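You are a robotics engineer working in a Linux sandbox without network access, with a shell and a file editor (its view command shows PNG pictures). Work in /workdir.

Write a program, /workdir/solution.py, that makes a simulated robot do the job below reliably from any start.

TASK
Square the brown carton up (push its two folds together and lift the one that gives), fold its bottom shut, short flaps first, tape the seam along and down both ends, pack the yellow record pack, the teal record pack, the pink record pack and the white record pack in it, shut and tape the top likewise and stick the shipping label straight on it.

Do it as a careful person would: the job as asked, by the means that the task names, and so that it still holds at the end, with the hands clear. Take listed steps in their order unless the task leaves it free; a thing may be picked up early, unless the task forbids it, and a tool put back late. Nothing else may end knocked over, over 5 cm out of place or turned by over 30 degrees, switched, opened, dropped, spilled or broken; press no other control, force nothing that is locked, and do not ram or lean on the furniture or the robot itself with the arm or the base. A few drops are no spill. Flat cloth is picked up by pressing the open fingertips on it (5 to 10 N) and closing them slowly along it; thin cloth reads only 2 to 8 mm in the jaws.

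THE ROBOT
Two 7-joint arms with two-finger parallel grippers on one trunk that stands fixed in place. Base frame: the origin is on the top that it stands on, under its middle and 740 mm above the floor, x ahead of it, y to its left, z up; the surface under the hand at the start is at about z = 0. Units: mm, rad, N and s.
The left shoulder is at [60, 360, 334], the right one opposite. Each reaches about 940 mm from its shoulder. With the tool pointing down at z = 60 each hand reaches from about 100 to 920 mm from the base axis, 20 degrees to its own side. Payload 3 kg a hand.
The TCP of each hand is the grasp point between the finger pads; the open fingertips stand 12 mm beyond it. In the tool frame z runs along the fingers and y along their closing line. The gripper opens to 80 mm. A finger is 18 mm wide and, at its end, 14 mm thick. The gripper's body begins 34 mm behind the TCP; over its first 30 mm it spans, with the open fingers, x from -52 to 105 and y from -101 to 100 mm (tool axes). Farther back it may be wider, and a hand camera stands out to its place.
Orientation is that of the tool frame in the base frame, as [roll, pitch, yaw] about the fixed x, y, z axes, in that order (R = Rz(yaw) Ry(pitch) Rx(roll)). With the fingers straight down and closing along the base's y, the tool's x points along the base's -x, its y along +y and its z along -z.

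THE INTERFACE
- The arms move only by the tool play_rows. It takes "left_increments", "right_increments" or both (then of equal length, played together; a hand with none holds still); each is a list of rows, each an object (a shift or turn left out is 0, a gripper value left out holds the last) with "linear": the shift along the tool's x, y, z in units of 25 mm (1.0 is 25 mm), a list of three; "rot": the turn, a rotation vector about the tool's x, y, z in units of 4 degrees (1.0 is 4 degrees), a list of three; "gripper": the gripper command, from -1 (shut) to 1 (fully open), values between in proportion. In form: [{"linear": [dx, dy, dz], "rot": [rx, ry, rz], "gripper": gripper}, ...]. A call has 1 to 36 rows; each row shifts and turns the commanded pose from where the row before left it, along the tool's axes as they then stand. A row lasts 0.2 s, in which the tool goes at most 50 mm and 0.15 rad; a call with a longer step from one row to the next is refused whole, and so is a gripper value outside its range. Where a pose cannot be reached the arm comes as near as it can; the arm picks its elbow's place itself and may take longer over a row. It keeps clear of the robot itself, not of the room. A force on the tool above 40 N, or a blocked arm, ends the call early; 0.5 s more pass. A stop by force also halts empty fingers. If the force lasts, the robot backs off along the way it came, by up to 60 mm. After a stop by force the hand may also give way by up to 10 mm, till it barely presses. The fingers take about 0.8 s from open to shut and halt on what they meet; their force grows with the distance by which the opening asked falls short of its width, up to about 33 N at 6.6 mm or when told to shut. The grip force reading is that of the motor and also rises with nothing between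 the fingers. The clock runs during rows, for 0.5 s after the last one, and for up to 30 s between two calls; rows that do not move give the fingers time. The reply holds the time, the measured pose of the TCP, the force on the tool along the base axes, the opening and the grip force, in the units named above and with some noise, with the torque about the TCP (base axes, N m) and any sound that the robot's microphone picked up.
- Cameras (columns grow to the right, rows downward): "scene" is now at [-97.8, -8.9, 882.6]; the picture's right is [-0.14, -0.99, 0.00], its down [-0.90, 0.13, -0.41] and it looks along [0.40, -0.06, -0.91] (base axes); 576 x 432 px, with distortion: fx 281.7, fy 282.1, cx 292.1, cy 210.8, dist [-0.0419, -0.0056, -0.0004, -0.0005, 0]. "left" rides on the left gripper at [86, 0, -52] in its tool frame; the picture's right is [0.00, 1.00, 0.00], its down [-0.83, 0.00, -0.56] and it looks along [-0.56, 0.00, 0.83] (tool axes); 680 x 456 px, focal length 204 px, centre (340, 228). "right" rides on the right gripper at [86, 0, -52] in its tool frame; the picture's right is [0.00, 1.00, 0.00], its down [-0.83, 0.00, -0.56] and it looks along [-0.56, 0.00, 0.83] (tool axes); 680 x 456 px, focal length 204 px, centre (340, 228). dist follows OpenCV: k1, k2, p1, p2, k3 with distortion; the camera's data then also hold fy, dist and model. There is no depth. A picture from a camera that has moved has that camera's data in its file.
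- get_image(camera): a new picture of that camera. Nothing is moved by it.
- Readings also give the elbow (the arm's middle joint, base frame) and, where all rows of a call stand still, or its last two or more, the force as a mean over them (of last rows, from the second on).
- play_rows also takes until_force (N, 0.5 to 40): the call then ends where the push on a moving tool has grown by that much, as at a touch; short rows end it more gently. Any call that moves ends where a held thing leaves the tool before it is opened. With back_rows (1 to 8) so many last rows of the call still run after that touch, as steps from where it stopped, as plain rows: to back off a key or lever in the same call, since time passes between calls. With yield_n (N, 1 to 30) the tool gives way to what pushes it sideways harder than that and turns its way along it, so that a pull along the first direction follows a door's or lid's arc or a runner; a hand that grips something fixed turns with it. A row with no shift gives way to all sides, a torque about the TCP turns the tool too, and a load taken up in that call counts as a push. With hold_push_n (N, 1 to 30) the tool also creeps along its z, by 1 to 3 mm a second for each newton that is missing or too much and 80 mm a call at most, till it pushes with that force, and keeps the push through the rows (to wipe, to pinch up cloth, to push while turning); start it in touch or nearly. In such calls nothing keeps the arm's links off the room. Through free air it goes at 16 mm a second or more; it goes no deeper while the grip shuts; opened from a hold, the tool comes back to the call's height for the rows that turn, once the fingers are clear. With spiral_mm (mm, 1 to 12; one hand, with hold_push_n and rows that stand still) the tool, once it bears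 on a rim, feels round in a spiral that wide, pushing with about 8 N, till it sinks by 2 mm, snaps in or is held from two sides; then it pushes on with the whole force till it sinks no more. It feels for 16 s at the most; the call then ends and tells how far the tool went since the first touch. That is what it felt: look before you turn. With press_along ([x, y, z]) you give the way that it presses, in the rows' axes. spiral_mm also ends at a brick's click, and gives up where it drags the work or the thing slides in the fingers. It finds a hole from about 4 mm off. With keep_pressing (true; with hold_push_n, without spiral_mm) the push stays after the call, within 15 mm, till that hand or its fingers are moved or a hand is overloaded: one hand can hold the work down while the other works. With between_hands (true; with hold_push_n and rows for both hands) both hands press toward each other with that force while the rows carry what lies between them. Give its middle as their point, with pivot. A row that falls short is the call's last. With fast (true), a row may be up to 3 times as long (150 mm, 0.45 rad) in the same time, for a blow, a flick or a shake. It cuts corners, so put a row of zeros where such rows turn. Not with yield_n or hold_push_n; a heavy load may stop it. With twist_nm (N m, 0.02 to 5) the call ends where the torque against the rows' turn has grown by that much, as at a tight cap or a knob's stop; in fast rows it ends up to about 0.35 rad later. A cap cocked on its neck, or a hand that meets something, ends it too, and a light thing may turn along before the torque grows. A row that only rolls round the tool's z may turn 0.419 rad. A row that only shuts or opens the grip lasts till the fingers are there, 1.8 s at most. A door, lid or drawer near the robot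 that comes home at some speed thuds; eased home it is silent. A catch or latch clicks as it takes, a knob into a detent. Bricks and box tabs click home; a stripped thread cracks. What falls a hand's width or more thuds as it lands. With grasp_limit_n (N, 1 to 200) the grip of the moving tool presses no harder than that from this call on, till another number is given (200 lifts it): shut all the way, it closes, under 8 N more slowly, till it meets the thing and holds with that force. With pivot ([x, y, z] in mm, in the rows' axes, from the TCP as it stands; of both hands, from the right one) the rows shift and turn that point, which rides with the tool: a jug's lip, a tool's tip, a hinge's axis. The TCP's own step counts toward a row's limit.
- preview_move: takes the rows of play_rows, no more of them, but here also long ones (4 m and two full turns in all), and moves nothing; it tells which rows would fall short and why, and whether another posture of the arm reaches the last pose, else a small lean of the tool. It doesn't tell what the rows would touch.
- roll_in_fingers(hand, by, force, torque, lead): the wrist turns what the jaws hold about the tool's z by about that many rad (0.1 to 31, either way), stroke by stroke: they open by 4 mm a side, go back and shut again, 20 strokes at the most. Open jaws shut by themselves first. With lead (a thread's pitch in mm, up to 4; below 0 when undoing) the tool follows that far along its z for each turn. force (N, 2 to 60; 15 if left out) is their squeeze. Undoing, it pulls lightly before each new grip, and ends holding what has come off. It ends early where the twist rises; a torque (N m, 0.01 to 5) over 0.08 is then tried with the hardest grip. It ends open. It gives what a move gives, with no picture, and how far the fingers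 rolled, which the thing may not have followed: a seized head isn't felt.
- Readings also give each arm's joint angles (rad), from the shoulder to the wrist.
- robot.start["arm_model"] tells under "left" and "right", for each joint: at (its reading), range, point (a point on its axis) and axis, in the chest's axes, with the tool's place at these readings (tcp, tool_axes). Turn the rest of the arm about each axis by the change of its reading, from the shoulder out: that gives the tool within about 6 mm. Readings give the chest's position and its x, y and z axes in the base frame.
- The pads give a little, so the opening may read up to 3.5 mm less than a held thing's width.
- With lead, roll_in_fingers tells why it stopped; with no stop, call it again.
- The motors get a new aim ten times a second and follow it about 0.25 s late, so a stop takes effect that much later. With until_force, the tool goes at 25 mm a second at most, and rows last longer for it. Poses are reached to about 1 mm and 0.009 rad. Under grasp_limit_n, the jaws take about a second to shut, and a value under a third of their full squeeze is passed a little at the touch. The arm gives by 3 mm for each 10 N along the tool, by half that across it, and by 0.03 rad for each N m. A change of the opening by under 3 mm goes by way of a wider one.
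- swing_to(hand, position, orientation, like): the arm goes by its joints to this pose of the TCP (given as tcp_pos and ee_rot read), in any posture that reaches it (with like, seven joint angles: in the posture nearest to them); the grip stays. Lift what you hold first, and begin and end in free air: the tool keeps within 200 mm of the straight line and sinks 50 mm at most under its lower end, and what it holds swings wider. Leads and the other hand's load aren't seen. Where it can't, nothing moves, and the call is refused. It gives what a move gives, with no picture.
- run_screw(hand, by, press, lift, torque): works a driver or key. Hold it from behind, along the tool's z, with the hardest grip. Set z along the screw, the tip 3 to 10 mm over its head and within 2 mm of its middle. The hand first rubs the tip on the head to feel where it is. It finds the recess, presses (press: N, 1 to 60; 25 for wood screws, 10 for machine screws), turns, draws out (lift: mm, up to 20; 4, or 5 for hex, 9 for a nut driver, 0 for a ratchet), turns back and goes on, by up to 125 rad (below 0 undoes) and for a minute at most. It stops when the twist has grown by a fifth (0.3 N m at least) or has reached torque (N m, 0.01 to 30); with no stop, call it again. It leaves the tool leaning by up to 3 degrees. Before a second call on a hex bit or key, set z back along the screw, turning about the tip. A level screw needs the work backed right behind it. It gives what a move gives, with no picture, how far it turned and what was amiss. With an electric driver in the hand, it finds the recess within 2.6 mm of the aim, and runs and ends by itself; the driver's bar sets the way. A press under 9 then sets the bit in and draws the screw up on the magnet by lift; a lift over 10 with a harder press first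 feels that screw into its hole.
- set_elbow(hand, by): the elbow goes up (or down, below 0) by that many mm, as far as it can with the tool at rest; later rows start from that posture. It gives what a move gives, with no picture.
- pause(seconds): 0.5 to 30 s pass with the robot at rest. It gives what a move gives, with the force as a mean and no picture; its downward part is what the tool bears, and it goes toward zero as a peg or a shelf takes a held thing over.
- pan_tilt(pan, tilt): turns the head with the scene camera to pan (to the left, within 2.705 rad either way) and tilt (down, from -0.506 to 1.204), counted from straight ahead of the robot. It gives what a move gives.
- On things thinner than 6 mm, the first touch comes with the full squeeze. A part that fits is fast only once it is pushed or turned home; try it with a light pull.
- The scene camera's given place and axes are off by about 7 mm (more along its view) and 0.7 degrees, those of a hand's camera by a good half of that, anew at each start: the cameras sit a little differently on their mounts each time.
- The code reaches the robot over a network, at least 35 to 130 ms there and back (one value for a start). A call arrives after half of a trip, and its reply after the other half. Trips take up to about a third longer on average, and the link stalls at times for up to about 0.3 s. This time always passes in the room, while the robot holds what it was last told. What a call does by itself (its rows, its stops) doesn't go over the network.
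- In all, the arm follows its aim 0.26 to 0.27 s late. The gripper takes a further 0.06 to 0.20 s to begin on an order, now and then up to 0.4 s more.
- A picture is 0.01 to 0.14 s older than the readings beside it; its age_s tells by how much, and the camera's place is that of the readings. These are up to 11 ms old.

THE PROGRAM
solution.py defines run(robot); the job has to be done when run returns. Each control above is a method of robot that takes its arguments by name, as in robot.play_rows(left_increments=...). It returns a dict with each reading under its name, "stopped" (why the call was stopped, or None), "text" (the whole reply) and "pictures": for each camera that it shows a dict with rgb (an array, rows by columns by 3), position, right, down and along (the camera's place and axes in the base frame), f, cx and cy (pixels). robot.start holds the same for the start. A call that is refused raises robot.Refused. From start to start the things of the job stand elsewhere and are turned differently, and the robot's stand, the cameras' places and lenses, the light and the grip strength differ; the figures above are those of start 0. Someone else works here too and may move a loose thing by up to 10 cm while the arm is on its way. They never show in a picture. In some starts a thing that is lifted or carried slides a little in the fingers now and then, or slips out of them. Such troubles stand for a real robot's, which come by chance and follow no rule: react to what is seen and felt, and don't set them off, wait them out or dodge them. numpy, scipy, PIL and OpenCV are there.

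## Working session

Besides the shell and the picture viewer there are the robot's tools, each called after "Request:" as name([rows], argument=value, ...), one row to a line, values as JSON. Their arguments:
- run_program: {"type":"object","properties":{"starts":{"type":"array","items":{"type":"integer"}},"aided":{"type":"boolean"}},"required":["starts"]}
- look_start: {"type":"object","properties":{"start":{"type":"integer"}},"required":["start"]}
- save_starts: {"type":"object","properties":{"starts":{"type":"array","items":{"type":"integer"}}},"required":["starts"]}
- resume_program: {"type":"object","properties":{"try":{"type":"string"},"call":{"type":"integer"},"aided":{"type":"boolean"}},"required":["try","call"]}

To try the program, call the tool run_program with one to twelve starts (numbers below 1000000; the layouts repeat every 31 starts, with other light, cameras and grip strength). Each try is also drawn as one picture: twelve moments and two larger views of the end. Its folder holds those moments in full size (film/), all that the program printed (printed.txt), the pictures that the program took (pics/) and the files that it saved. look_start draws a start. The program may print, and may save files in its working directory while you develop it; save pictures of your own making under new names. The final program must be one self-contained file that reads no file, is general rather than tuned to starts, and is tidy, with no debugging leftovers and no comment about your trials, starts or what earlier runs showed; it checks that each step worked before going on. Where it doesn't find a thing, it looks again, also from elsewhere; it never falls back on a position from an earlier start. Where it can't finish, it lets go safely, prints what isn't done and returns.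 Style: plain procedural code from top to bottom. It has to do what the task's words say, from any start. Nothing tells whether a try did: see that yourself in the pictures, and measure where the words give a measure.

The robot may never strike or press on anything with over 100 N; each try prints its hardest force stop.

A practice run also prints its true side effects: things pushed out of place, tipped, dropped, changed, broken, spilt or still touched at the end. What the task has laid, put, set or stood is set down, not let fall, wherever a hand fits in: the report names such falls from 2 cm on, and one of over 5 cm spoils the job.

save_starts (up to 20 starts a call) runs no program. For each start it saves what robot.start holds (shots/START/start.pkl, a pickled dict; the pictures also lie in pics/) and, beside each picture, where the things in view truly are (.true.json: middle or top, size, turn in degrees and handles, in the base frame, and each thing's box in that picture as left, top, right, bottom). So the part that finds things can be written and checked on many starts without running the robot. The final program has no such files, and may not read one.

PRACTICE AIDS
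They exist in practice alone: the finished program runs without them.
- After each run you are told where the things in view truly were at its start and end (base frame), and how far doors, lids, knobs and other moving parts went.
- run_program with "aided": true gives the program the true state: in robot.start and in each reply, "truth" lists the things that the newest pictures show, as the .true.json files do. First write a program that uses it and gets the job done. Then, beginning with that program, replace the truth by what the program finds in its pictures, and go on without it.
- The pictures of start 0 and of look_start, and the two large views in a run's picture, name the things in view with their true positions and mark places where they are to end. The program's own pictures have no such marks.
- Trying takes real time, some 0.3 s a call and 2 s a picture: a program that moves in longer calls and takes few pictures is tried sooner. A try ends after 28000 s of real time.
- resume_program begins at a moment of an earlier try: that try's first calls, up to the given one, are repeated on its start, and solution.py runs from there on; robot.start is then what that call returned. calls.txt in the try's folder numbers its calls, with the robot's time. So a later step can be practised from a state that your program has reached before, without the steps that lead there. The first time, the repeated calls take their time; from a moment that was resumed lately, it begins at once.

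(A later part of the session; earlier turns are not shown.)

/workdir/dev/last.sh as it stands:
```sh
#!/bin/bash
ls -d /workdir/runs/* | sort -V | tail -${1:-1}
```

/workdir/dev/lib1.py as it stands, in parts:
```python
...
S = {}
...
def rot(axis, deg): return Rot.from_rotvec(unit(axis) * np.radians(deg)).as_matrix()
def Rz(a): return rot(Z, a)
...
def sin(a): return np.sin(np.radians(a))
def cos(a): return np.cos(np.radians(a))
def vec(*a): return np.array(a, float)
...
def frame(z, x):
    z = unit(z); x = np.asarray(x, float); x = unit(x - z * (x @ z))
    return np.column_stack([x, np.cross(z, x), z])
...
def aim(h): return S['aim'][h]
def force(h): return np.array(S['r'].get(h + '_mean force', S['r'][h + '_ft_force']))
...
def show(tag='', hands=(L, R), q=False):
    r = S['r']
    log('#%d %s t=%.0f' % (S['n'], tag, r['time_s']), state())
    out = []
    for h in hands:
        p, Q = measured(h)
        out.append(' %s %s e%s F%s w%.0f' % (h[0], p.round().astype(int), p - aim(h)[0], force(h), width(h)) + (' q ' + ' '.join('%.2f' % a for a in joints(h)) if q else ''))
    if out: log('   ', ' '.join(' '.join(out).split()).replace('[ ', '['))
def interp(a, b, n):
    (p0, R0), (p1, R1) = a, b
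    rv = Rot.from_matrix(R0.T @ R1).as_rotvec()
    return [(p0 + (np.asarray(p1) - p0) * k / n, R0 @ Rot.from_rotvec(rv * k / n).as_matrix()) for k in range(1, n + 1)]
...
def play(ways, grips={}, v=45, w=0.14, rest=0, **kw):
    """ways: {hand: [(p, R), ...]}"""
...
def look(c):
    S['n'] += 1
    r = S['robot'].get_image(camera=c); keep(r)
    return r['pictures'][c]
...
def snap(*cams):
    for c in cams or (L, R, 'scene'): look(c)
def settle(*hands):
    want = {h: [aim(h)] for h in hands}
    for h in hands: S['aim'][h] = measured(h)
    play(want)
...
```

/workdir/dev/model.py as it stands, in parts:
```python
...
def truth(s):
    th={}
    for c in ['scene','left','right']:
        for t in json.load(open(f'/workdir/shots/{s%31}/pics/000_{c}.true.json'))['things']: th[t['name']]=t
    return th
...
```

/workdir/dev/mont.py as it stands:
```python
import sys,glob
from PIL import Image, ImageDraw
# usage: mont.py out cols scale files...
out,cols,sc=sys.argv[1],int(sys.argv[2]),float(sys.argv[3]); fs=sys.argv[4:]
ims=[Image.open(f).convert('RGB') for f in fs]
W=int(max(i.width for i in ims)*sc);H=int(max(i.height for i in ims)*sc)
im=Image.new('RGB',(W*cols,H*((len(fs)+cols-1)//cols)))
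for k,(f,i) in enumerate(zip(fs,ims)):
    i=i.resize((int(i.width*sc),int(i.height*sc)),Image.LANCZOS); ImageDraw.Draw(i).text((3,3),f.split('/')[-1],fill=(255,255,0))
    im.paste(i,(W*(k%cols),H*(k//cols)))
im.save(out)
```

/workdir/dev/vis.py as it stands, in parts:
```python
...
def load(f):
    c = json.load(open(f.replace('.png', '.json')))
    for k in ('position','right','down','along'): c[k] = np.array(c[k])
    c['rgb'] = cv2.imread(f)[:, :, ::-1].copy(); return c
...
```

```bash
cd /workdir; cat dev/e4.py; cat dev/res.sh dev/b.sh; ls; ls tries 2>/dev/null | head -30; cat shots/25/pics/*scene*.true.json | head -150
```

```text
def run(robot):
    init(robot)
    A, u, v = true_flat()
    packs = {n: S['truth'][n + ' record pack'] for n in ('white', 'pink', 'teal', 'yellow')}
    r = robot.preview_move(left_increments=[{'linear': [1, 0, 0]}, {'linear': [8, 4, 0]}]); S['n'] += 1
    log({k: r[k] for k in r if k not in ('truth', 'text')})
    for k, (n, t) in enumerate(packs.items()):
        h = L if k < 2 else R
        def hand(yaw): 
            a = -Rz(yaw) @ X
            return frame(-Z, a if h == L else -a)
        end = 0 if h == L else -180
        if k == 2: go(L, [400, 450, 400], DOWN)
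        p = vec(*t['centre'][:2], 172); Q = hand(t['yaw'])
        go(h, p + 60 * Z, Q, grip=48); go(h, p, v=20); go(h, grip=0); show('grip ' + n, (h,), True)
        via = vec(max(p[0] + 70, 310), 205, 182); slot = vec(500, 385 - 62 * k, 182)
        way = [(p + 10 * Z, Q)] + ([(via, hand(-90)), (via, hand(end))] if k else [(vec(480, 280, 182), hand(-90))]) + [(slot, hand(end))]
        play({h: way}, v=30)
        shift(h, -20 * Z, until_force=4); show('set', (h,), True)
        go(h, grip=48); shift(h, 60 * Z)
    c = A + 195 * u
    p = c + 70 * v - 70 * u
    Q = frame(-Z, -v)
    go(R, [300, 100, 250])
    go(R, p + 200 * Z, Q, grip=80); go(R, p + 45 * Z); shift(R, -30 * Z, until_force=6); show('press', (R,), True)
    go(R, [230 + 70, 70, aim(R)[0][2]], DOWN, v=15, w=.02, hold_push_n=8); show('dragged', (R,), True)
    shift(R, 100 * Z); play({R: [([350, -230, 250], Rz(90) @ DOWN)], L: [([350, 230, 250], Rz(-90) @ DOWN)]})
    look('scene'); show(q=True); log(true_flat())
    pause(.5); show()
#!/bin/bash
# res.sh N cols scale : log of the last run and a montage of its last N pictures
cd $(/workdir/dev/last.sh); pwd; date +%T; cat log.txt; tail -1 calls.txt
python3 /workdir/dev/mont.py /tmp/m.png ${2:-3} ${3:-0.7} $(ls pics/*.png | sort -V | tail -n ${1:-3})
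cd /workdir/dev; cat lib1.py lib2.py "$@" > ../solution.py; date +%T
dev
pics
runs
shots
solution.py
start0
{"time_s": 0.0, "things": [{"name": "yellow record pack", "centre": [139.0, 155.0, 92.0], "size": [184.0, 32.0, 184.0], "yaw": -88.0, "tilt": 0, "foot_top_z": [0.0, 184.0], "box": [156, 259, 249, 307]}, {"name": "brown carton inside", "top": [117.0, -90.0, 94.0], "size": [198.0, 168.0], "yaw": -90.0}, {"name": "teal record pack", "centre": [219.0, 159.0, 92.0], "size": [184.0, 32.0, 184.0], "yaw": -91.0, "tilt": 0, "foot_top_z": [0.0, 184.0], "box": [153, 229, 243, 274]}, {"name": "pink record pack", "centre": [299.0, 155.0, 92.0], "size": [184.0, 32.0, 184.0], "yaw": -90.0, "tilt": 0, "foot_top_z": [0.0, 184.0], "box": [154, 200, 240, 241]}, {"name": "white record pack", "centre": [379.0, 159.0, 92.0], "size": [184.0, 32.0, 184.0], "yaw": -92.0, "tilt": 0, "foot_top_z": [0.0, 184.0], "box": [151, 175, 235, 216]}, {"name": "shipping label", "centre": [324.0, -470.0, 75.0], "size": [76.0, 114.0, 0.0], "yaw": -90.0, "tilt": 0, "foot_top_z": [75.0, 76.0], "box": [393, 161, 430, 198]}, {"name": "leaflet", "centre": [540.0, -180.0, 133.0], "size": [420.0, 193.0, 265.0], "yaw": -90.0, "tilt": 0, "foot_top_z": [0.0, 265.0], "box": [220, 73, 370, 190]}, {"name": "brown carton back top flap", "centre": [363.0, -270.0, 12.0], "handles": [[400.0, -270.0, 12.0]], "moves": "turns", "axis": [0.0, 1.0, 0.0], "pivot": [317.0, -270.0, 12.0], "now": 0.0, "shut_open": [90.0, 0.0], "box": [306, 174, 376, 211]}, {"name": "brown carton front top flap", "centre": [363.0, -90.0, 2.0], "handles": [[400.0, -90.0, 2.0]], "moves": "turns", "axis": [0.0, -1.0, 0.0], "pivot": [317.0, -90.0, 2.0], "now": 0.0, "shut_open": [90.0, 0.0], "box": [250, 188, 313, 212]}, {"name": "brown carton left top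 flap", "centre": [359.0, -75.0, 9.0], "handles": [[396.0, -75.0, 9.0]], "moves": "turns", "axis": [0.0, 1.0, -0.03], "pivot": [313.0, -75.0, 9.0], "now": 0.0, "shut_open": [90.0, 0.0], "box": [251, 188, 312, 225]}, {"name": "label feeder", "centre": [350.0, -470.0, 38.0], "size": [120.0, 118.0, 75.0], "yaw": -90.0, "tilt": 0, "foot_top_z": [0.0, 75.0], "box": [377, 154, 432, 202]}, {"name": "brown carton back wall", "centre": [214.0, -270.0, 12.0], "moves": "turns", "axis": [-1.0, 0.0, 0.0], "pivot": [214.0, -375.0, 10.0], "now": 178.0, "shut_open": [90.0, 0.0], "box": [312, 197, 392, 277]}]}
```

```bash
cd /workdir; ls runs; cat runs/015*/log.txt; python3 - <<'E'
import pickle,json,glob
s=pickle.load(open('shots/25/start.pkl','rb'))
print(s.keys())
T={}
for f in glob.glob('shots/25/pics/*.true.json'):
    for t in json.load(open(f))['things']: T[t['name']]=t
for n,t in sorted(T.items()):
    if 'carton' in n: print(t)
E
```

```text
003_start0
004_start0
005_start0
006_start6
007_start9
008_start25
009_start25
010_start25
011_start25
012_start25
013_start25
014_start25
015_start25
#1  t=116 carton [235  87   2] y-92 t0 bT=0 bw=178 fB=0 fT=0 lB=0 lT=0 lw=2 rB=0 rT=0 rw=2
    l [284 211 15] e[-0.1 0.6 0.3] F[0.1 -0.2 0.2] w80 q 0.26 0.37 -0.02 2.74 -1.97 -0.07 0.61 r [269 -219 16] e[0.1 0.6 0. ] F[-0.1 -0.6 0. ] w80 q 0.20 0.36 0.05 2.75 -2.17 -0.04 0.88
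#2  t=119 carton [235  87   2] y-92 t0 bB=0 bT=0 bw=178 fT=0 lB=0 lT=-0 lw=2 rB=0 rT=0 rw=2
    l [284 200 15] e[0.2 -0. -0.3] F[0. 0.1 -0.6] w80 r [270 -209 15] e[0.3 0.1 -0.9] F[-0.7 -1.3 -0.1] w80
#3  t=121 carton [234  87   2] y-92 t0 bB=0 bT=0 bw=178 fT=0 lB=0 lT=-0 lw=2 rB=0 rT=0 rw=2
    l [284 200 14] e[-0.2 3.7 -1.1] F[1.7 13.8 0.6] w80 r [270 -208 15] e[-0.2 -3.6 -0.9] F[-0.4 -14.1 -0.2] w80
#4 5 t=123 carton [234  87   4] y-92 t1 bB=0 bT=0 bw=178 fT=0 lB=0 lT=-0 lw=2 rB=0 rT=0 rw=2
    l [283 200 14] e[-0.4 3.6 -1.1] F[0.7 13.5 0.4] w80 r [270 -208 24] e[-0.2 -4. -1.8] F[-0.5 -14. -0.4] w80
#5 10 t=126 carton [234  88   8] y-92 t3 bT=0 bw=178 fB=0 fT=0 lB=0 lT=0 lw=2 rB=0 rT=0 rw=2
    l [283 201 14] e[-0.6 4.6 -1.2] F[0.4 17.1 0.7] w80 r [268 -206 39] e[-1.4 -4.1 -2.1] F[-0.6 -18.2 0.9] w80
#6 16 t=128 carton [235  89  13] y-92 t6 bT=0 bw=178 fB=-0 fT=0 lB=0 lT=0 lw=2 rB=-4 rT=0 rw=2
    l [284 201 14] e[0.5 5.2 -1. ] F[2. 19. 1.2] w80 r [271 -204 57] e[0.6 -6.1 -2.2] F[2.8 -20.2 -0.7] w80
  #7 STOP stopped in row 8 (right hand): the force on the tool passed its limit at 40 N (the readings are from after the stop); the commanded pose is now the measured one
#7 stop t=131 carton [239  90   2] y-92 t0 bT=1 bw=178 fB=1 fT=-0 lB=-1 lT=1 lw=2 rB=0 rT=-0 rw=2
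    l [285 203 34] e[0. 0. 0.] F[0.5 0.7 -0.9] w80 q 0.39 0.23 -0.10 2.91 -1.31 -0.04 -0.00 r [270 -201 77] e[0. 0. 0.] F[0.3 0.3 0.7] w80 q 1.44 0.27 -1.01 2.73 -2.30 -0.31 1.24
ABORT stop
dict_keys(['stopped', 'text', 'time_s', 'left_tcp_pos', 'left_ee_rot', 'left_ft_force', 'left_wrist_torque', 'left_width', 'left_grasp_force', 'left_joint angles', 'left_elbow', 'right_tcp_pos', 'right_ee_rot', 'right_ft_force', 'right_wrist_torque', 'right_width', 'right_grasp_force', 'right_joint angles', 'right_elbow', 'chest position', 'chest axes', 'head pan, tilt', 'pictures', 'arm_model'])
{'name': 'brown carton back top flap', 'centre': [363.0, -270.0, 12.0], 'handles': [[400.0, -270.0, 12.0]], 'moves': 'turns', 'axis': [0.0, 1.0, 0.0], 'pivot': [317.0, -270.0, 12.0], 'now': 0.0, 'shut_open': [90.0, 0.0], 'box': [0, 0, 128, 78]}
{'name': 'brown carton back wall', 'centre': [214.0, -270.0, 12.0], 'moves': 'turns', 'axis': [-1.0, 0.0, 0.0], 'pivot': [214.0, -375.0, 10.0], 'now': 178.0, 'shut_open': [90.0, 0.0]}
{'name': 'brown carton front top flap', 'centre': [363.0, -90.0, 2.0], 'handles': [[400.0, -90.0, 2.0]], 'moves': 'turns', 'axis': [0.0, -1.0, 0.0], 'pivot': [317.0, -90.0, 2.0], 'now': 0.0, 'shut_open': [90.0, 0.0], 'box': [92, 1, 236, 78]}
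{'name': 'brown carton inside', 'top': [117.0, -90.0, 94.0], 'size': [198.0, 168.0], 'yaw': -90.0}
{'name': 'brown carton left top flap', 'centre': [359.0, -75.0, 9.0], 'handles': [[396.0, -75.0, 9.0]], 'moves': 'turns', 'axis': [0.0, 1.0, -0.03], 'pivot': [313.0, -75.0, 9.0], 'now': 0.0, 'shut_open': [90.0, 0.0], 'box': [94, 0, 235, 75]}
```

View /workdir/start0/pics/000_scene.png

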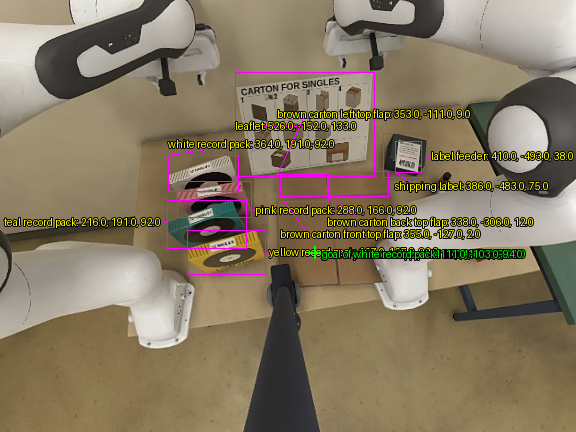

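```bash
cd /workdir/dev; cat > e6.py <<'E'
def main(robot):
    t = S['truth']['brown carton']; u = Rz(t['yaw']) @ X; v = np.cross(Z, u); A = vec(*t['centre'][:2], 0) - 105 * u
    def QL(lean): return frame(-Z * cos(lean) + u * sin(lean), -u)
    def QR(lean): return frame(-Z * cos(lean) - u * sin(lean), u)
    off = 80 * v; tip = vec(-9, 0, 11.5)
    def pose(a, c, la, lc): return {L: [(a - QL(la) @ tip, QL(la))], R: [(c - QR(lc) @ tip, QR(lc))]}
    play(pose(A - 12 * u + off + 20 * Z, A + 402 * u + off + 20 * Z, 8, 12), {L: 0, R: 0}, v=10, w=.05); show(q=True)
    settle(L, R)
    play(pose(A - 8 * u + off + 4.8 * Z, A + 398 * u + off + 11 * Z, 8, 12), v=3, rest=3); show(q=True)
    play({L: [(aim(L)[0] + 20 * u, QL(8))], R: [(aim(R)[0] - 20 * u, QR(12))]}, until_force=5, v=1.5); show()
    for k in range(4):
        play({L: [(aim(L)[0] + 2 * u, QL(8))], R: [(aim(R)[0] - 2 * u, QR(12))]}, rest=3); show()
        if abs(force(L)[1]) > 22: break
    a0 = aim(L)[0] + QL(8) @ tip; c0 = aim(R)[0] + QR(12) @ tip
    def at(th):
        al = np.interp(th, [0, 30, 90, 180], [0, 0, 42, 85]); be = th - al
        a = a0 + 210 * ((1 - cos(al)) * u + sin(al) * Z); c = c0 + 180 * ((cos(be) - 1) * u + (sin(be) - sin(2)) * Z)
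        return pose(a, c, np.interp(th, [0, 70, 130], [8, 8, 25]), np.interp(th, [0, 70, 130], [12, 12, 25]))
    last = 2
    for th in (4, 7, 10, 16, 30, 50, 70, 90, 110, 100, 90, 80, 70):
        w = [at(x) for x in np.linspace(last, th, 8)[1:]]; last = th
        play({L: [a[L][0] for a in w], R: [a[R][0] for a in w]}, rest=3); show(th, q=th in (90, 130))
        if th == 16 and S['truth']['brown carton left wall']['now'] < 5: break
        if th in (90,): look('scene'); look(L)
    snap()
E
./b.sh e6.py
```

```text
13:13:41
```

Request:
resume_program(try="012_start25", call=63, aided=true)

```text
start 25: the program ran to its end; ended at 140 s after 15 calls; force stops 0; side effects: ds carton is still touched; ds carton right is still touched; ds carton back is still touched; ds carton left is still touched; ds carton left bottom is still touched; ds carton back bottom is still touched; picture: runs/016_start25/film.png
truly, at the start (base frame, mm): yellow record pack middle [139.0, 155.0, 92.0], turned -88.0 degrees; brown carton inside top [117.0, -90.0, 94.0], turned -90.0 degrees; teal record pack middle [219.0, 159.0, 92.0], turned -91.0 degrees; pink record pack middle [299.0, 155.0, 92.0], turned -90.0 degrees; white record pack middle [379.0, 159.0, 92.0], turned -92.0 degrees; shipping label middle [324.0, -470.0, 75.0], turned -90.0 degrees; leaflet middle [540.0, -180.0, 133.0], turned -90.0 degrees; brown carton back top flap middle [363.0, -270.0, 12.0], turned to 0.0 degrees (shut 90.0, open 0.0); brown carton front top flap middle [363.0, -90.0, 2.0], turned to 0.0 degrees (shut 90.0, open 0.0); brown carton left top flap middle [359.0, -75.0, 9.0], turned to 0.0 degrees (shut 90.0, open 0.0); label feeder middle [350.0, -470.0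, 38.0], turned -90.0 degrees; brown carton back wall middle [214.0, -270.0, 12.0], turned to 178.0 degrees (shut 90.0, open 0.0)
truly, at the end (base frame, mm): brown carton middle [235.0, 89.0, 13.0], turned -92.0 degrees; yellow record pack middle [513.0, 200.0, 92.0], turned 178.0 degrees; brown carton inside top [139.0, 102.0, 104.0], turned -92.0 degrees; teal record pack middle [502.0, 265.0, 92.0], turned 179.0 degrees; pink record pack middle [502.0, 323.0, 92.0], turned 0.0 degrees; white record pack middle [500.0, 384.0, 92.0], turned 0.0 degrees; shipping label middle [324.0, -470.0, 75.0], turned -90.0 degrees; brown carton left top flap middle [381.0, 101.0, 19.0], turned to -0.0 degrees (shut 90.0, open 0.0); brown carton right top flap middle [374.0, -109.0, 37.0], turned to -0.0 degrees (shut 90.0, open 0.0); brown carton left wall middle [236.0, 105.0, 19.0], turned to 2.7 degrees (shut 90.0, open 0.0); brown carton right wall middle [229.0, -104.0, 37.0], turned to 2.7 degrees (shut 90.0, open 0.0); brown carton front top flap middle [384.0, 85.0, 13.0], turned to 0.1 degrees (shut 90.0, open 0.0); brown carton back top flap middle [379.0, -93.0, 44.0], turned to 0.0 degrees (shut 90.0, open 0.0); brown carton back wall middle [230.0, -88.0, 44.0], turned to 177.3 degrees (shut 90.0, open 0.0); leaflet middle [540.0, -180.0, 133.0], turned -90.0 degrees; brown carton left bottom flap middle [91.0, 110.0, 19.0], turned to 0.5 degrees (shut 90.0, open 0.0)
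truly, parts that move: brown carton back top flap turns from 90 (shut) to 0 (open) degrees: 0 at the start, 0 to 0 on the way, 0 at the end; brown carton front top flap turns from 90 (shut) to 0 (open) degrees: 0 at the start, 0 to 0.1 on the way, 0.1 at the end; brown carton left top flap turns from 90 (shut) to 0 (open) degrees: 0 at the start, 0 to 0 on the way, -0 at the end; brown carton back wall turns from 90 (shut) to 0 (open) degrees: 178 at the start, 172.8 to 178 on the way, 177.3 at the end; brown carton left wall turns from 90 (shut) to 0 (open) degrees: 2 at the start, 2 to 7.2 on the way, 2.7 at the end; brown carton right wall turns from 90 (shut) to 0 (open) degrees: 2 at the start, 2 to 7.2 on the way, 2.7 at the end; brown carton right top flap turns from 90 (shut) to 0 (open) degrees: -0 at the start, -0 to -0 on the way, -0 at the end; brown carton left bottom flap turns from 90 (shut) to 0 (open) degrees: 0 at the start, 0 to 0.5 on the way, 0.5 at the end
```

```bash
cd /workdir/dev; ./res.sh 3 3 0.7
```

```text
/workdir/runs/016_start25
13:15:11
#1  t=117 carton [235  87   2] y-92 t0 bT=0 bw=178 fT=0 lT=0 lw=2 rB=0 rT=0 rw=2
    l [321 212 32] e[1.5 0.3 2. ] F[-3.6 -0.3 -0.1] w0 q 0.08 0.29 0.07 2.89 -1.10 -0.14 -0.37 r [304 -223 29] e[-0.7 0.5 -0.1] F[-0.4 0.2 -0.7] w0 q -0.31 0.41 0.38 2.70 -2.23 -0.07 0.72
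#3  t=121 carton [235  87   2] y-92 t0 bT=0 bw=178 fT=0 lB=0 lT=0 lw=2 rB=0 rT=0 rw=2
    l [319 207 13] e[-0.1 -0.2 -1.5] F[-0.2 0.4 1. ] w0 q 0.36 0.38 -0.15 2.87 -1.00 -0.23 -0.40 r [304 -220 20] e[0.1 -0.5 0. ] F[-0.3 0.1 -0.2] w0 q -0.38 0.46 0.44 2.69 -2.25 -0.03 0.74
#4  t=123 carton [235  87   2] y-92 t0 bT=0 bw=178 fT=0 lB=0 lT=0 lw=2 rB=0 rT=0 rw=2
    l [318 200 14] e[-0.8 0.1 -1.4] F[0.2 1.2 1.1] w0 r [305 -212 20] e[0.2 -0. -0.7] F[-0.1 -0.9 0.2] w0
#5  t=124 carton [235  87   2] y-92 t0 bT=0 bw=178 fT=0 lB=0 lT=0 lw=2 rB=0 rT=0 rw=2
    l [318 200 14] e[-1. 2.4 -1.4] F[0.6 7.4 0.9] w0 r [305 -211 20] e[0.5 -1.3 0.1] F[0.2 -8.2 -0.8] w0
#6  t=126 carton [235  88   2] y-92 t0 bT=0 bw=178 fT=0 lB=0 lT=0 lw=2 rB=0 rT=0 rw=2
    l [318 200 14] e[-0.9 4.5 -1.4] F[0.5 13.9 1.9] w0 r [306 -211 20] e[0.8 -3. -0.3] F[-0.4 -14.6 -0.3] w0
#7  t=127 carton [235  88   2] y-92 t0 bT=0 bw=178 fT=0 lB=0 lT=0 lw=2 rB=0 rT=0 rw=2
    l [318 200 14] e[-1. 6.6 -1.4] F[1.7 19.9 2.9] w0 r [306 -210 21] e[1.1 -4.4 0.5] F[-0.7 -21.1 -0.3] w0
#8  t=129 carton [235  87   2] y-92 t0 bT=0 bw=178 fT=0 lB=0 lT=0 lw=2 rB=0 rT=0 rw=2
    l [318 200 14] e[-0.9 8.2 -1.4] F[0.4 26.8 3.9] w0 r [306 -210 20] e[1. -6.6 0.1] F[-0.1 -26.3 0.7] w0
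#9 4 t=131 carton [235  88   2] y-92 t0 bT=0 bw=176 fT=0 lB=0 lT=0 lw=4 rB=0 rT=0 rw=4
    l [318 200 14] e[-0.8 8.4 -1.4] F[0.8 27.6 3.9] w0 r [306 -210 26] e[0.9 -6.6 -0.3] F[-1.2 -26.1 0.3] w0
#10 7 t=134 carton [235  87   2] y-92 t0 bT=0 bw=173 fT=0 lB=0 lT=0 lw=7 rB=0 rT=0 rw=7
    l [318 200 14] e[-0.8 8.3 -1.4] F[1. 27.3 4. ] w0 r [306 -209 36] e[1.3 -6.7 0.3] F[-0.7 -25.6 1.5] w0
#11 10 t=137 carton [235  88   5] y-92 t2 bT=0 bw=174 fT=0 lB=0 lT=0 lw=6 rB=-1 rT=0 rw=6
    l [318 200 14] e[-0.9 8.3 -1.4] F[0.6 26.9 3.7] w0 r [306 -209 45] e[0.5 -7.7 -0.7] F[-0.2 -29.7 0.5] w0
#12 16 t=139 carton [235  89  13] y-92 t6 bT=0 bw=177 fT=0 lB=0 lT=0 lw=3 rB=-5 rT=0 rw=3
    l [318 201 14] e[-0.3 9.9 -1.4] F[1.4 32.5 4.4] w0 r [306 -205 63] e[1.4 -8.7 -0.8] F[2.1 -35.1 1.2] w0
78 139.6 s get_image
```

```bash
cd /workdir/dev
cat model.py; python3 - <<'E'
import sys; sys.path.insert(0,'/workdir/dev')
from model import *
for s in range(26):
    T=truth(s); l=T['leaflet']; a=np.radians(l['yaw']); u=np.array([np.cos(a),np.sin(a)]); v=np.array([-u[1],u[0]]); c=np.array(l['centre'][:2])
    p=c-210*u-96.5*v; q=c+210*u-96.5*v
    t=np.clip((-p)@u,0,420); 
    print(s,l['yaw'],p.round(),q.round(),'gap to origin',np.linalg.norm(p+t*u).round())
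E
```

```text
import numpy as np, cv2, json
from lib1 import *
LO = np.array([-2.862,-1.728,-2.862,0.105,-2.862,-0.576,-3.648]); HI = np.array([2.862,1.728,2.862,3.037,2.862,3.124,2.077])
SH = {L: vec(60,360,334), R: vec(60,-360,334)}; SG = {L: -1, R: 1}
def rz(a):
    a=np.asarray(a,float);c,s=np.cos(a),np.sin(a);o=np.zeros_like(a);return np.stack([c,-s,o,s,c,o,o,o,o+1],-1).reshape(a.shape+(3,3))
def ry(a):
    a=np.asarray(a,float);c,s=np.cos(a),np.sin(a);o=np.zeros_like(a);return np.stack([c,o,s,o,o+1,o,-s,o,c],-1).reshape(a.shape+(3,3))
def fk(h,q):
    g=SG[h]; R1=rz(g*q[0]); R2=R1@ry(q[1]); R3=R2@rz(g*q[2]); R4=R3@ry(q[3]); R5=R4@rz(g*q[4]); R6=R5@ry(q[5]); R7=R6@rz(g*q[6])
    E=SH[h]+R3@vec(82.5,0,316); W=E+R4@vec(-82.5,0,384); p=W+R6@vec(-88,0,207)
    return p,R7,dict(R1=R1,R2=R2,R3=R3,R4=R4,R5=R5,R6=R6,E=E,W=W)
def wrap(a): return (a+np.pi)%(2*np.pi)-np.pi
def ik(h,p,Q,n=115,margin=0.):
    g=SG[h]; q7=np.linspace(LO[6],HI[6],n); R6=Q@rz(-g*q7); W=p-R6@vec(-88,0,207)
    d=np.einsum('nji,nj->ni',R6,SH[h]-W); D2=(d**2).sum(1); l1=np.hypot(82.5,316); l2=np.hypot(82.5,384)
    out=[]
    with np.errstate(invalid='ignore'):
        q4=np.arccos((D2-l1*l1-l2*l2)/(2*l1*l2))+np.arctan2(82.5,316)+np.arctan2(82.5,384)
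        d4=vec(82.5,0,-384)-ry(-q4)@vec(82.5,0,316)
        for s in (1,-1):
            q6=wrap(-np.arctan2(d[:,0],d[:,2])+s*np.arccos(d4[:,2]/np.hypot(d[:,0],d[:,2]))-1.3)+1.3
            e=np.einsum('nij,nj->ni',ry(q6),d); q5=wrap(np.arctan2(0,d4[:,0])-np.arctan2(e[:,1],e[:,0]))
            R3=R6@ry(-q6)@rz(-q5)@ry(-q4)
            for t in (1,-1):
                q2=t*np.arccos(np.clip(R3[:,2,2],-1,1)); q1=np.arctan2(t*R3[:,1,2],t*R3[:,0,2]); q3=np.arctan2(t*R3[:,2,1],-t*R3[:,2,0])
                out.append(np.stack([g*q1,q2,g*q3,q4,g*q5,q6,q7],1))
    q=np.vstack(out); return q[((q>=LO+margin)&(q<=HI-margin)).all(1)]
def seg(a,b,r,n): return [(*(np.array(a,float)+(np.array(b,float)-np.array(a,float))*t),r) for t in np.linspace(0,1,n)]
def hand_spheres(w):
    s=[]
    for g in (1,-1):
        s+=seg((0,g*(w/2+7),3),(0,g*(w/2+16),-30),9,4)
    s+=seg((0,-82,-54),(0,82,-54),21,9)+seg((0,-80,-90),(0,80,-90),22,9)+[(0,0,-85,32),(-36,0,-65,21),(93,0,-66,20),(60,0,-87,8)]
    s+=seg((0,0,-135),(0,0,-255),46,5)
    return np.array(s)
def put(s,p,Q): s=np.array(s,float); return np.column_stack([p+s[:,:3]@Q.T,s[:,3]])
def arm_spheres(h,q,w=80):
    p,Q,f=fk(h,q); g=SG[h]
    return np.vstack([put(hand_spheres(w),p,Q), put([(-45,45,-138,24)],p,Q),
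        put(seg((0,-5,0),(0,75,0),50,3)+seg((0,85,-50),(0,60,-160),32,4)+seg((0,0,-200),(0,0,-310),56,3),f['W'],f['R5']),
        put(seg((0,-55,0),(0,55,0),58,3),f['E'],f['R3']), put(seg((0,0,90),(0,0,250),58,4),SH[h],f['R3']),
        put(seg((0,-65,0),(0,65,0),60,3)+seg((0,0,-100),(0,0,-300),62,5),SH[h],f['R1'])])
NH=len(hand_spheres(0))+1
def box(c,size,Q=np.eye(3),name='',col=(120,160,200)): return dict(c=np.array(c,float),h=np.array(size,float)/2,Q=Q,name=name,col=col)
def dist(s,b):
    d=np.abs((s[:,:3]-b['c'])@b['Q'])-b['h']; return np.linalg.norm(np.maximum(d,0),axis=1)+np.minimum(d.max(1),0)-s[:,3]
def clear(s,boxes): return min((dist(s,b).min(),b['name']) for b in boxes)
def ss(a,b): return (np.linalg.norm(a[:,None,:3]-b[None,:,:3],axis=2)-a[:,None,3]-b[None,:,3]).min()
def selfc(s): return ss(s[:NH+7],s[-12:])
def truth(s):
    th={}
    for c in ['scene','left','right']:
        for t in json.load(open(f'/workdir/shots/{s%31}/pics/000_{c}.true.json'))['things']: th[t['name']]=t
    return th
def world(s):
    th=truth(s); B=[box((300,-150,-20),(700,1200,40),name='table',col=(200,220,230)),box((680,-150,300),(100,1200,600),name='wall',col=None)]
    for n,t in th.items():
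        if 'pack' in n: B.append(box(t['centre'],t['size'],Rz(t['yaw']),n.split()[0],(160,160,60)))
    t=th['shipping label']; Q=Rz(t['yaw']); c=np.array(t['centre']); B+=[box(c,(76,114,1),Q,'label',(255,255,255)),box(c+Q@vec(0,26,-37.5),(120,118,75),Q,'feeder',(70,70,70))]
    t=th['leaflet']; Q=Rz(t['yaw']); B.append(box(t['centre'],(420,6,320),Q@Rx(-35),'leaflet',(235,235,235)))
    t=th['brown carton inside']; u=Rz(t['yaw'])@X; v=np.cross(Z,u)
    return B,(vec(*t['top'][:2],0)+96.5*v-105*u,u,v)
def draw(spheres,boxes,az=0,el=90,c=(250,-150,200),sc=.5,size=(560,460)):
    al=Rz(az)@vec(cos(el),0,-sin(el)); rt=Rz(az)@-Y; dn=np.cross(al,rt); M=np.array([rt,dn,al]); W,H=size
    im=np.full((H,W,3),255.); zb=np.full((H,W),1e9); gx,gy=np.meshgrid((np.arange(W)-W/2)/sc,(np.arange(H)-H/2)/sc)
    for b in boxes:
        if b['col'] is None: continue
        o=(np.array(c)-b['c']+gx[...,None]*rt+gy[...,None]*dn)@b['Q']; d=al@b['Q']; d=np.where(abs(d)<1e-9,1e-9,d)
        t1=(-np.sign(d)*b['h']-o)/d; t2=(np.sign(d)*b['h']-o)/d; t=t1.max(-1); m=(t<t2.min(-1))&(t<zb)
        sh=.55+.45*abs(unit(vec(-.3,.5,.9))@b['Q']); zb[m]=t[m]; im[m]=sh[t1.argmax(-1)[m]][:,None]*np.array(b['col'])
    for k,S_ in enumerate(spheres):
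        for s in S_:
            x,y,z=M@(s[:3]-c); r=s[3]; sl=np.s_[max(0,int((y-r)*sc+H/2)):max(0,int((y+r)*sc+H/2)+2),max(0,int((x-r)*sc+W/2)):max(0,int((x+r)*sc+W/2)+2)]
            e=r*r-(gx[sl]-x)**2-(gy[sl]-y)**2; hh=np.sqrt(np.maximum(e,0)); m=(e>0)&(z-hh<zb[sl]); zb[sl][m]=(z-hh)[m]
            im[sl][m]=(.4+.6*hh[m]/r)[:,None]*np.array([(255,190,170),(170,190,255),(60,60,230)][k%3])
    return im.astype(np.uint8)
0 -89.0 [426.  56.] [ 433. -364.] gap to origin 427.0
1 -87.0 [431. -34.] [ 453. -454.] gap to origin 432.0
2 -95.0 [454.  60.] [ 418. -359.] gap to origin 447.0
3 -88.0 [439.  -2.] [ 454. -422.] gap to origin 439.0
4 -92.0 [457. -21.] [ 442. -441.] gap to origin 457.0
5 -92.0 [454.   6.] [ 439. -414.] gap to origin 453.0
6 -89.0 [438.  86.] [ 445. -334.] gap to origin 439.0
7 -90.0 [394.  30.] [ 394. -390.] gap to origin 394.0
8 -92.0 [442.  42.] [ 427. -378.] gap to origin 440.0
9 -88.0 [436.  32.] [ 451. -388.] gap to origin 437.0
10 -91.0 [446.  56.] [ 439. -364.] gap to origin 445.0
11 -88.0 [427. -35.] [ 442. -455.] gap to origin 429.0
12 -91.0 [429. -50.] [ 422. -470.] gap to origin 432.0
13 -90.0 [452. 103.] [ 452. -317.] gap to origin 452.0
14 -91.0 [449.  30.] [ 442. -390.] gap to origin 449.0
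15 -91.0 [450.  31.] [ 443. -389.] gap to origin 450.0
16 -88.0 [434.  -9.] [ 449. -429.] gap to origin 434.0
17 -93.0 [450.   9.] [ 428. -411.] gap to origin 449.0
18 -90.0 [442.  48.] [ 442. -372.] gap to origin 442.0
19 -93.0 [441.   9.] [ 419. -411.] gap to origin 440.0
20 -88.0 [429.  39.] [ 444. -381.] gap to origin 430.0
21 -92.0 [434. -22.] [ 419. -442.] gap to origin 434.0
22 -91.0 [444. -23.] [ 437. -443.] gap to origin 445.0
23 -88.0 [440.  -7.] [ 455. -427.] gap to origin 440.0
24 -90.0 [444.  30.] [ 444. -390.] gap to origin 444.0
25 -90.0 [444.  30.] [ 444. -390.] gap to origin 444.0
```

View /workdir/runs/016_start25/film.png

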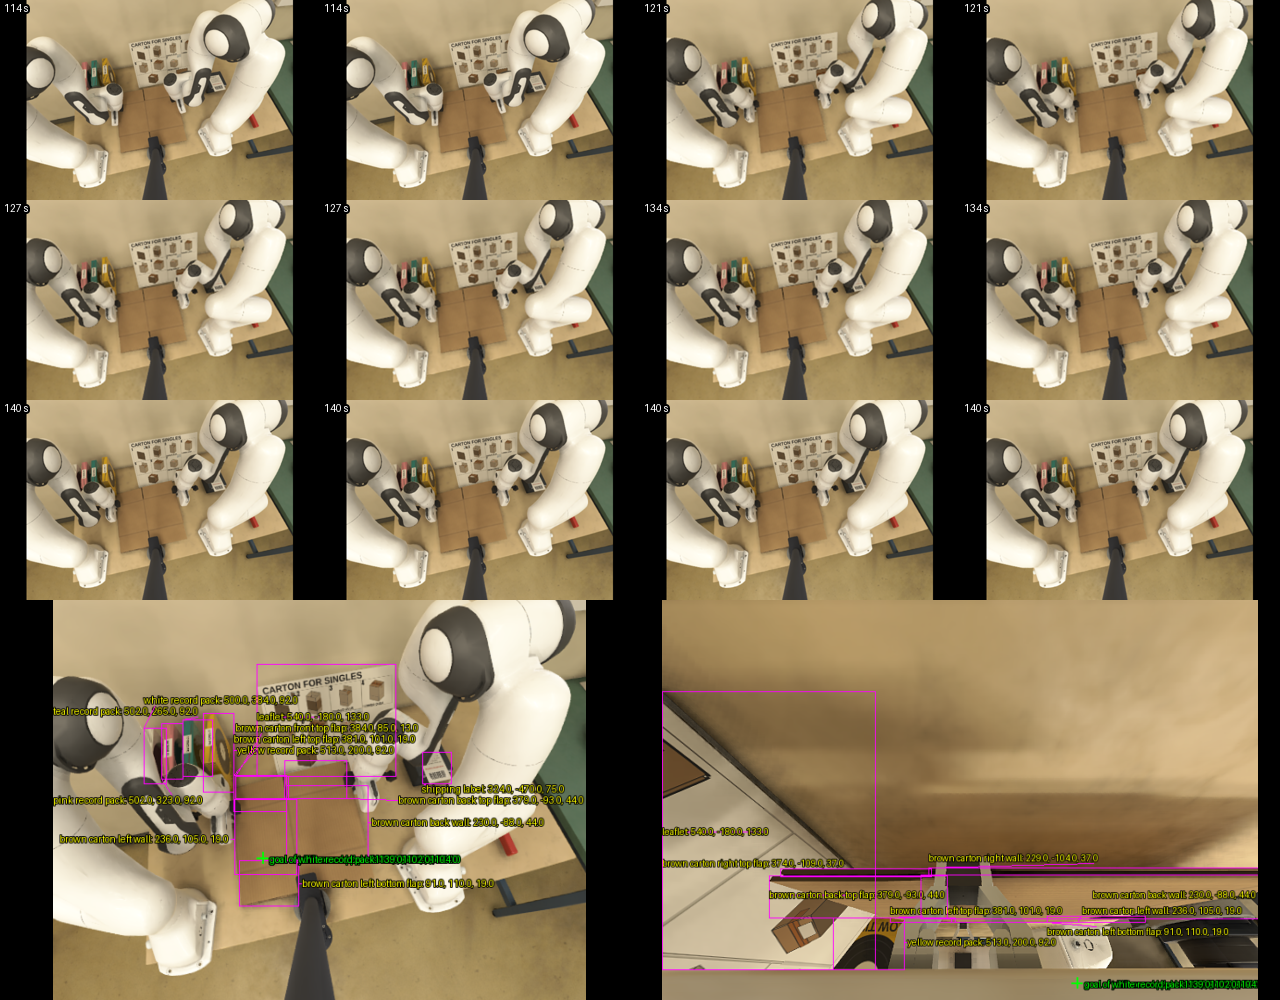

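```bash
cd /workdir; ls runs/*/pics | head -120; python3 - <<'E'
import sys,glob,json; sys.path.insert(0,'/workdir/dev')
from vis import *
import numpy as np
for f in sorted(glob.glob('/workdir/runs/*/pics/*.png')):
    if 'scene' in f: continue
    c=json.load(open(f[:-4]+'.json'))
    p=np.array(c['position']); d=np.array([0,0,30])-p
    z=d@c['along']
    if z>0:
        x=c['cx']+c['f']*(d@c['right'])/z; y=c['cy']+c['f']*(d@c['down'])/z
        if 0<x<680 and 0<y<456 and np.linalg.norm(d)<420: print(f,p.round(),round(x),round(y))
E
```

```text
runs/003_start0/pics:
000_left.json
000_left.png
000_right.json
000_right.png
000_scene.json
000_scene.png
003_right.json
003_right.png

runs/004_start0/pics:
000_left.json
000_left.png
000_right.json
000_right.png
000_scene.json
000_scene.png
002_right.json
002_right.png
004_right.json
004_right.png
006_right.json
006_right.png
009_right.json
009_right.png
012_right.json
012_right.png
015_right.json
015_right.png
017_right.json
017_right.png
020_right.json
020_right.png
023_right.json
023_right.png
025_right.json
025_right.png
030_right.json
030_right.png
031_scene.json
031_scene.png
033_right.json
033_right.png

runs/005_start0/pics:
000_left.json
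000_left.png
000_right.json
000_right.png
000_scene.json
000_scene.png
003_right.json
003_right.png
006_right.json
006_right.png
008_right.json
008_right.png
011_right.json
011_right.png
013_right.json
013_right.png
015_right.json
015_right.png
018_right.json
018_right.png
020_right.json
020_right.png
022_right.json
022_right.png
025_right.json
025_right.png
030_left.json
030_left.png
032_left.json
032_left.png
034_left.json
034_left.png
037_left.json
037_left.png

runs/006_start6/pics:
000_left.json
000_left.png
000_right.json
000_right.png
000_scene.json
000_scene.png
004_scene.json
004_scene.png
005_left.json
005_left.png
006_right.json
006_right.png
009_left.json
009_left.png
010_right.json
010_right.png

runs/007_start9/pics:
000_left.json
000_left.png
000_right.json
000_right.png
000_scene.json
000_scene.png
008_left.json
008_left.png
009_right.json
009_right.png
020_left.json
020_left.png
021_right.json
021_right.png
022_scene.json
022_scene.png

runs/008_start25/pics:
000_left.json
000_left.png
000_right.json
/workdir/runs/007_start9/pics/020_left.png [287. -67. 214.] 665 147
/workdir/runs/011_start25/pics/081_right.png [ 275. -304.   82.] 622 439
/workdir/runs/014_start25/pics/096_left.png [290. 280. 136.] 81 383
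/workdir/runs/014_start25/pics/097_right.png [ 271. -285.  135.] 611 385
/workdir/runs/015_start25/pics/096_left.png [288. 290.  83.] 76 432
/workdir/runs/015_start25/pics/097_right.png [ 265. -289.  127.] 582 382
```

```bash
cd /workdir; python3 - <<'E'
import cv2,numpy as np
a=cv2.imread('runs/014_start25/pics/096_left.png')[::-1,::-1]
b=cv2.imread('runs/015_start25/pics/097_right.png')[::-1,::-1]
c=cv2.imread('runs/007_start9/pics/020_left.png')
import glob
d=cv2.imread(sorted(glob.glob('runs/016_start25/pics/*scene.png'))[-1]); d=cv2.resize(d[200:352,170:397],(680,456),interpolation=cv2.INTER_CUBIC)
cv2.imwrite('/tmp/m.png',np.vstack([np.hstack([a,b]),np.hstack([c,d])]))
E
```

```text
(no output)
```

View /tmp/m.png

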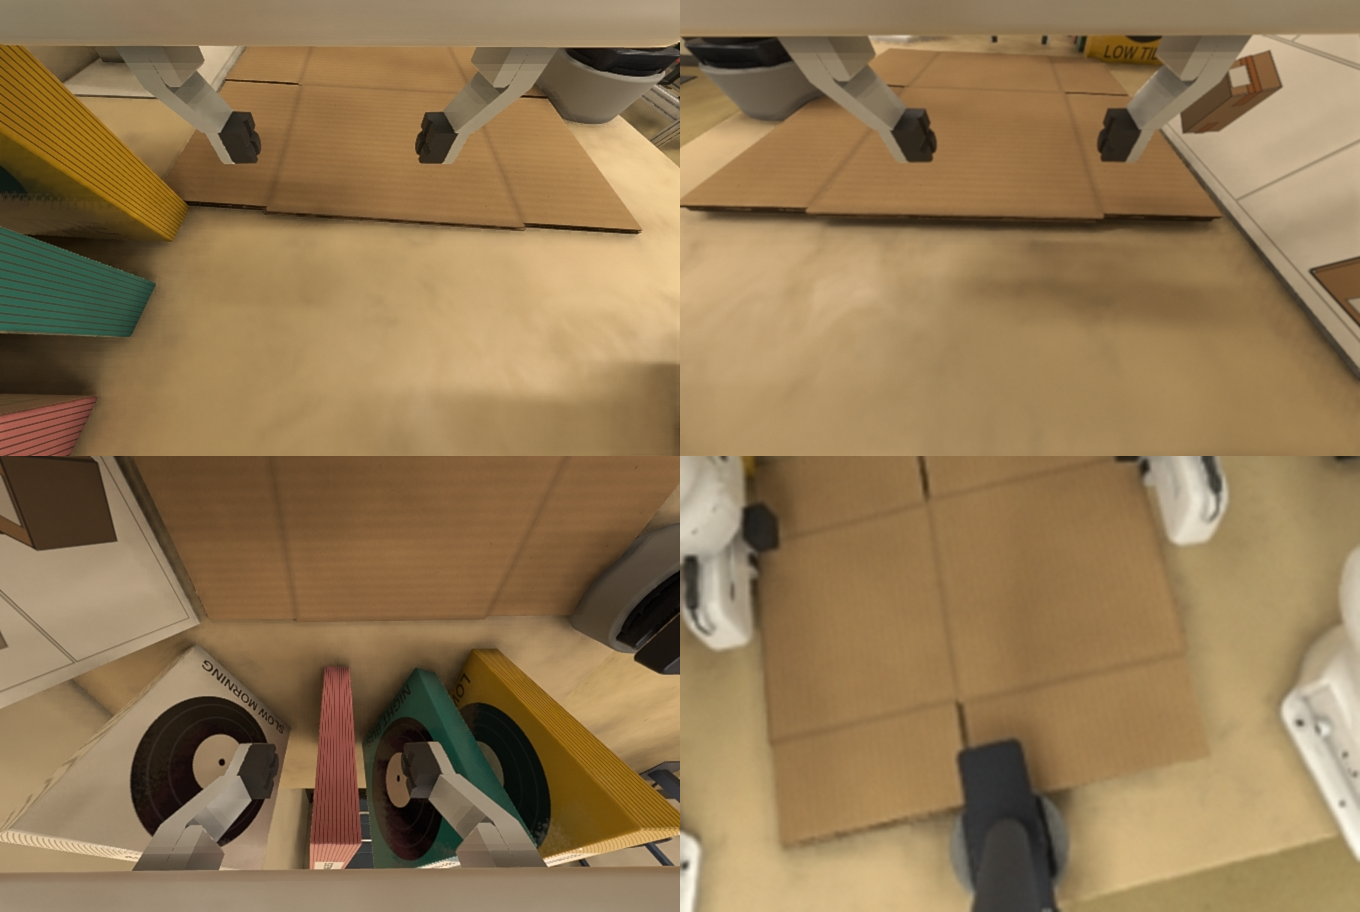

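```bash
cd /workdir/dev; cat > e7.py <<'E'
def main(robot):
    t = S['truth']['brown carton']; u = Rz(t['yaw']) @ X; v = np.cross(Z, u)
    tip = vec(-9, 0, 11.5)
    def QL(lean, tau=0): return rot(u, tau) @ frame(-Z * cos(lean) + u * sin(lean), -u)
    def QR(lean, tau=0): return rot(u, tau) @ frame(-Z * cos(lean) - u * sin(lean), u)
    show(q=True)
    play({L: [(aim(L)[0] + 3.5 * u, aim(L)[1])], R: [(aim(R)[0] - 3.5 * u, aim(R)[1])]}, rest=3); show()
    a0 = aim(L)[0] + aim(L)[1] @ tip; c0 = aim(R)[0] + aim(R)[1] @ tip
    def diag(th): return np.sqrt(210**2 + 180**2 + 2 * 210 * 180 * cos(th))
    def at(tau, th):
        near = np.interp(tau, [0, 5, 25, 90], [0, 0, 75, 260])
        d = (near + 275 * (cos(tau) - 1)) * v + 275 * sin(tau) * Z; s = (diag(2) - diag(th)) / 2
        la = np.interp(tau, [0, 20, 60], [8, 15, 45]); lc = np.interp(tau, [0, 20, 60], [12, 15, 45])
        Ql, Qr = QL(la), QR(lc)
        return (a0 + d + s * u - Ql @ tip, Ql), (c0 + d - s * u - Qr @ tip, Qr)
    last = vec(0, 2)
    for k in ((3, 2), (10, 2), (25, 2), (45, 5), (65, 8), (90, 10), (90, 20), (90, 40), (90, 60), (90, 90), (90, 110), (90, 100), (90, 90), (90, 75), (90, 60)):
        w = [at(*x) for x in np.linspace(last, k, 10)[1:]]; last = k
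        play({L: [a for a, b in w], R: [b for a, b in w]}, rest=4); show(k, q=k in ((45, 5), (90, 10), (90, 90)))
        if k in ((45, 5), (90, 10), (90, 90)): look('scene')
        if k[0] > 40 and S['truth']['brown carton']['centre'][2] < 20: break
    snap()
E
./b.sh e7.py; sed -n 60,72p ../runs/016_start25/calls.txt
```

```text
13:18:35
60 108.6 s swing_to
61 112.2 s swing_to
62 113.7 s play_rows
63 114.5 s play_rows
64 117.1 s play_rows
65 118.2 s play_rows
66 120.6 s play_rows
67 122.9 s play_rows
68 124.4 s play_rows
69 125.8 s play_rows
70 127.2 s play_rows
71 128.7 s play_rows
72 131.3 s play_rows
```

Request:
resume_program(try="016_start25", call=67, aided=true)

```text
start 25: the program ran to its end; ended at 140 s after 10 calls; force stops 0; side effects: ds carton is still touched; ds carton right is still touched; ds carton back is still touched; ds carton left is still touched; picture: runs/017_start25/film.png
truly, at the start (base frame, mm): yellow record pack middle [139.0, 155.0, 92.0], turned -88.0 degrees; brown carton inside top [117.0, -90.0, 94.0], turned -90.0 degrees; teal record pack middle [219.0, 159.0, 92.0], turned -91.0 degrees; pink record pack middle [299.0, 155.0, 92.0], turned -90.0 degrees; white record pack middle [379.0, 159.0, 92.0], turned -92.0 degrees; shipping label middle [324.0, -470.0, 75.0], turned -90.0 degrees; leaflet middle [540.0, -180.0, 133.0], turned -90.0 degrees; brown carton back top flap middle [363.0, -270.0, 12.0], turned to 0.0 degrees (shut 90.0, open 0.0); brown carton front top flap middle [363.0, -90.0, 2.0], turned to 0.0 degrees (shut 90.0, open 0.0); brown carton left top flap middle [359.0, -75.0, 9.0], turned to 0.0 degrees (shut 90.0, open 0.0); label feeder middle [350.0, -470.0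, 38.0], turned -90.0 degrees; brown carton back wall middle [214.0, -270.0, 12.0], turned to 178.0 degrees (shut 90.0, open 0.0)
truly, at the end (base frame, mm): brown carton middle [313.0, 82.0, 154.0], turned -91.0 degrees; yellow record pack middle [534.0, 210.0, 92.0], turned 172.0 degrees; brown carton inside top [180.0, 85.0, 136.0], turned -91.0 degrees; teal record pack middle [503.0, 266.0, 92.0], turned 179.0 degrees; pink record pack middle [502.0, 323.0, 92.0], turned 0.0 degrees; white record pack middle [500.0, 384.0, 92.0], turned 0.0 degrees; shipping label middle [324.0, -470.0, 75.0], turned -90.0 degrees; brown carton left top flap middle [398.0, 98.0, 271.0], turned to -0.0 degrees (shut 90.0, open 0.0); brown carton right top flap middle [397.0, -112.0, 273.0], turned to -0.0 degrees (shut 90.0, open 0.0); brown carton left wall middle [307.0, 98.0, 158.0], turned to 2.4 degrees (shut 90.0, open 0.0); brown carton right wall middle [306.0, -113.0, 160.0], turned to 2.4 degrees (shut 90.0, open 0.0); brown carton back top flap middle [394.0, -96.0, 280.0], turned to 0.0 degrees (shut 90.0, open 0.0); brown carton front top flap middle [406.0, 83.0, 269.0], turned to 0.1 degrees (shut 90.0, open 0.0); brown carton back wall middle [300.0, -97.0, 165.0], turned to 177.6 degrees (shut 90.0, open 0.0); leaflet middle [540.0, -180.0, 133.0], turned -90.0 degrees; brown carton left bottom flap middle [216.0, 97.0, 46.0], turned to -0.1 degrees (shut 90.0, open 0.0)
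truly, parts that move: brown carton back top flap turns from 90 (shut) to 0 (open) degrees: 0 at the start, 0 to 0 on the way, 0 at the end; brown carton front top flap turns from 90 (shut) to 0 (open) degrees: 0 at the start, 0 to 0.1 on the way, 0.1 at the end; brown carton left top flap turns from 90 (shut) to 0 (open) degrees: 0 at the start, 0 to 0 on the way, -0 at the end; brown carton back wall turns from 90 (shut) to 0 (open) degrees: 178 at the start, 177.6 to 178 on the way, 177.6 at the end; brown carton left wall turns from 90 (shut) to 0 (open) degrees: 2 at the start, 2 to 2.4 on the way, 2.4 at the end; brown carton right wall turns from 90 (shut) to 0 (open) degrees: 2 at the start, 2 to 2.4 on the way, 2.4 at the end; brown carton right top flap turns from 90 (shut) to 0 (open) degrees: -0 at the start, -0 to -0 on the way, -0 at the end; brown carton left bottom flap turns from 90 (shut) to 0 (open) degrees: 0 at the start, -0.1 to 0 on the way, -0.1 at the end
```

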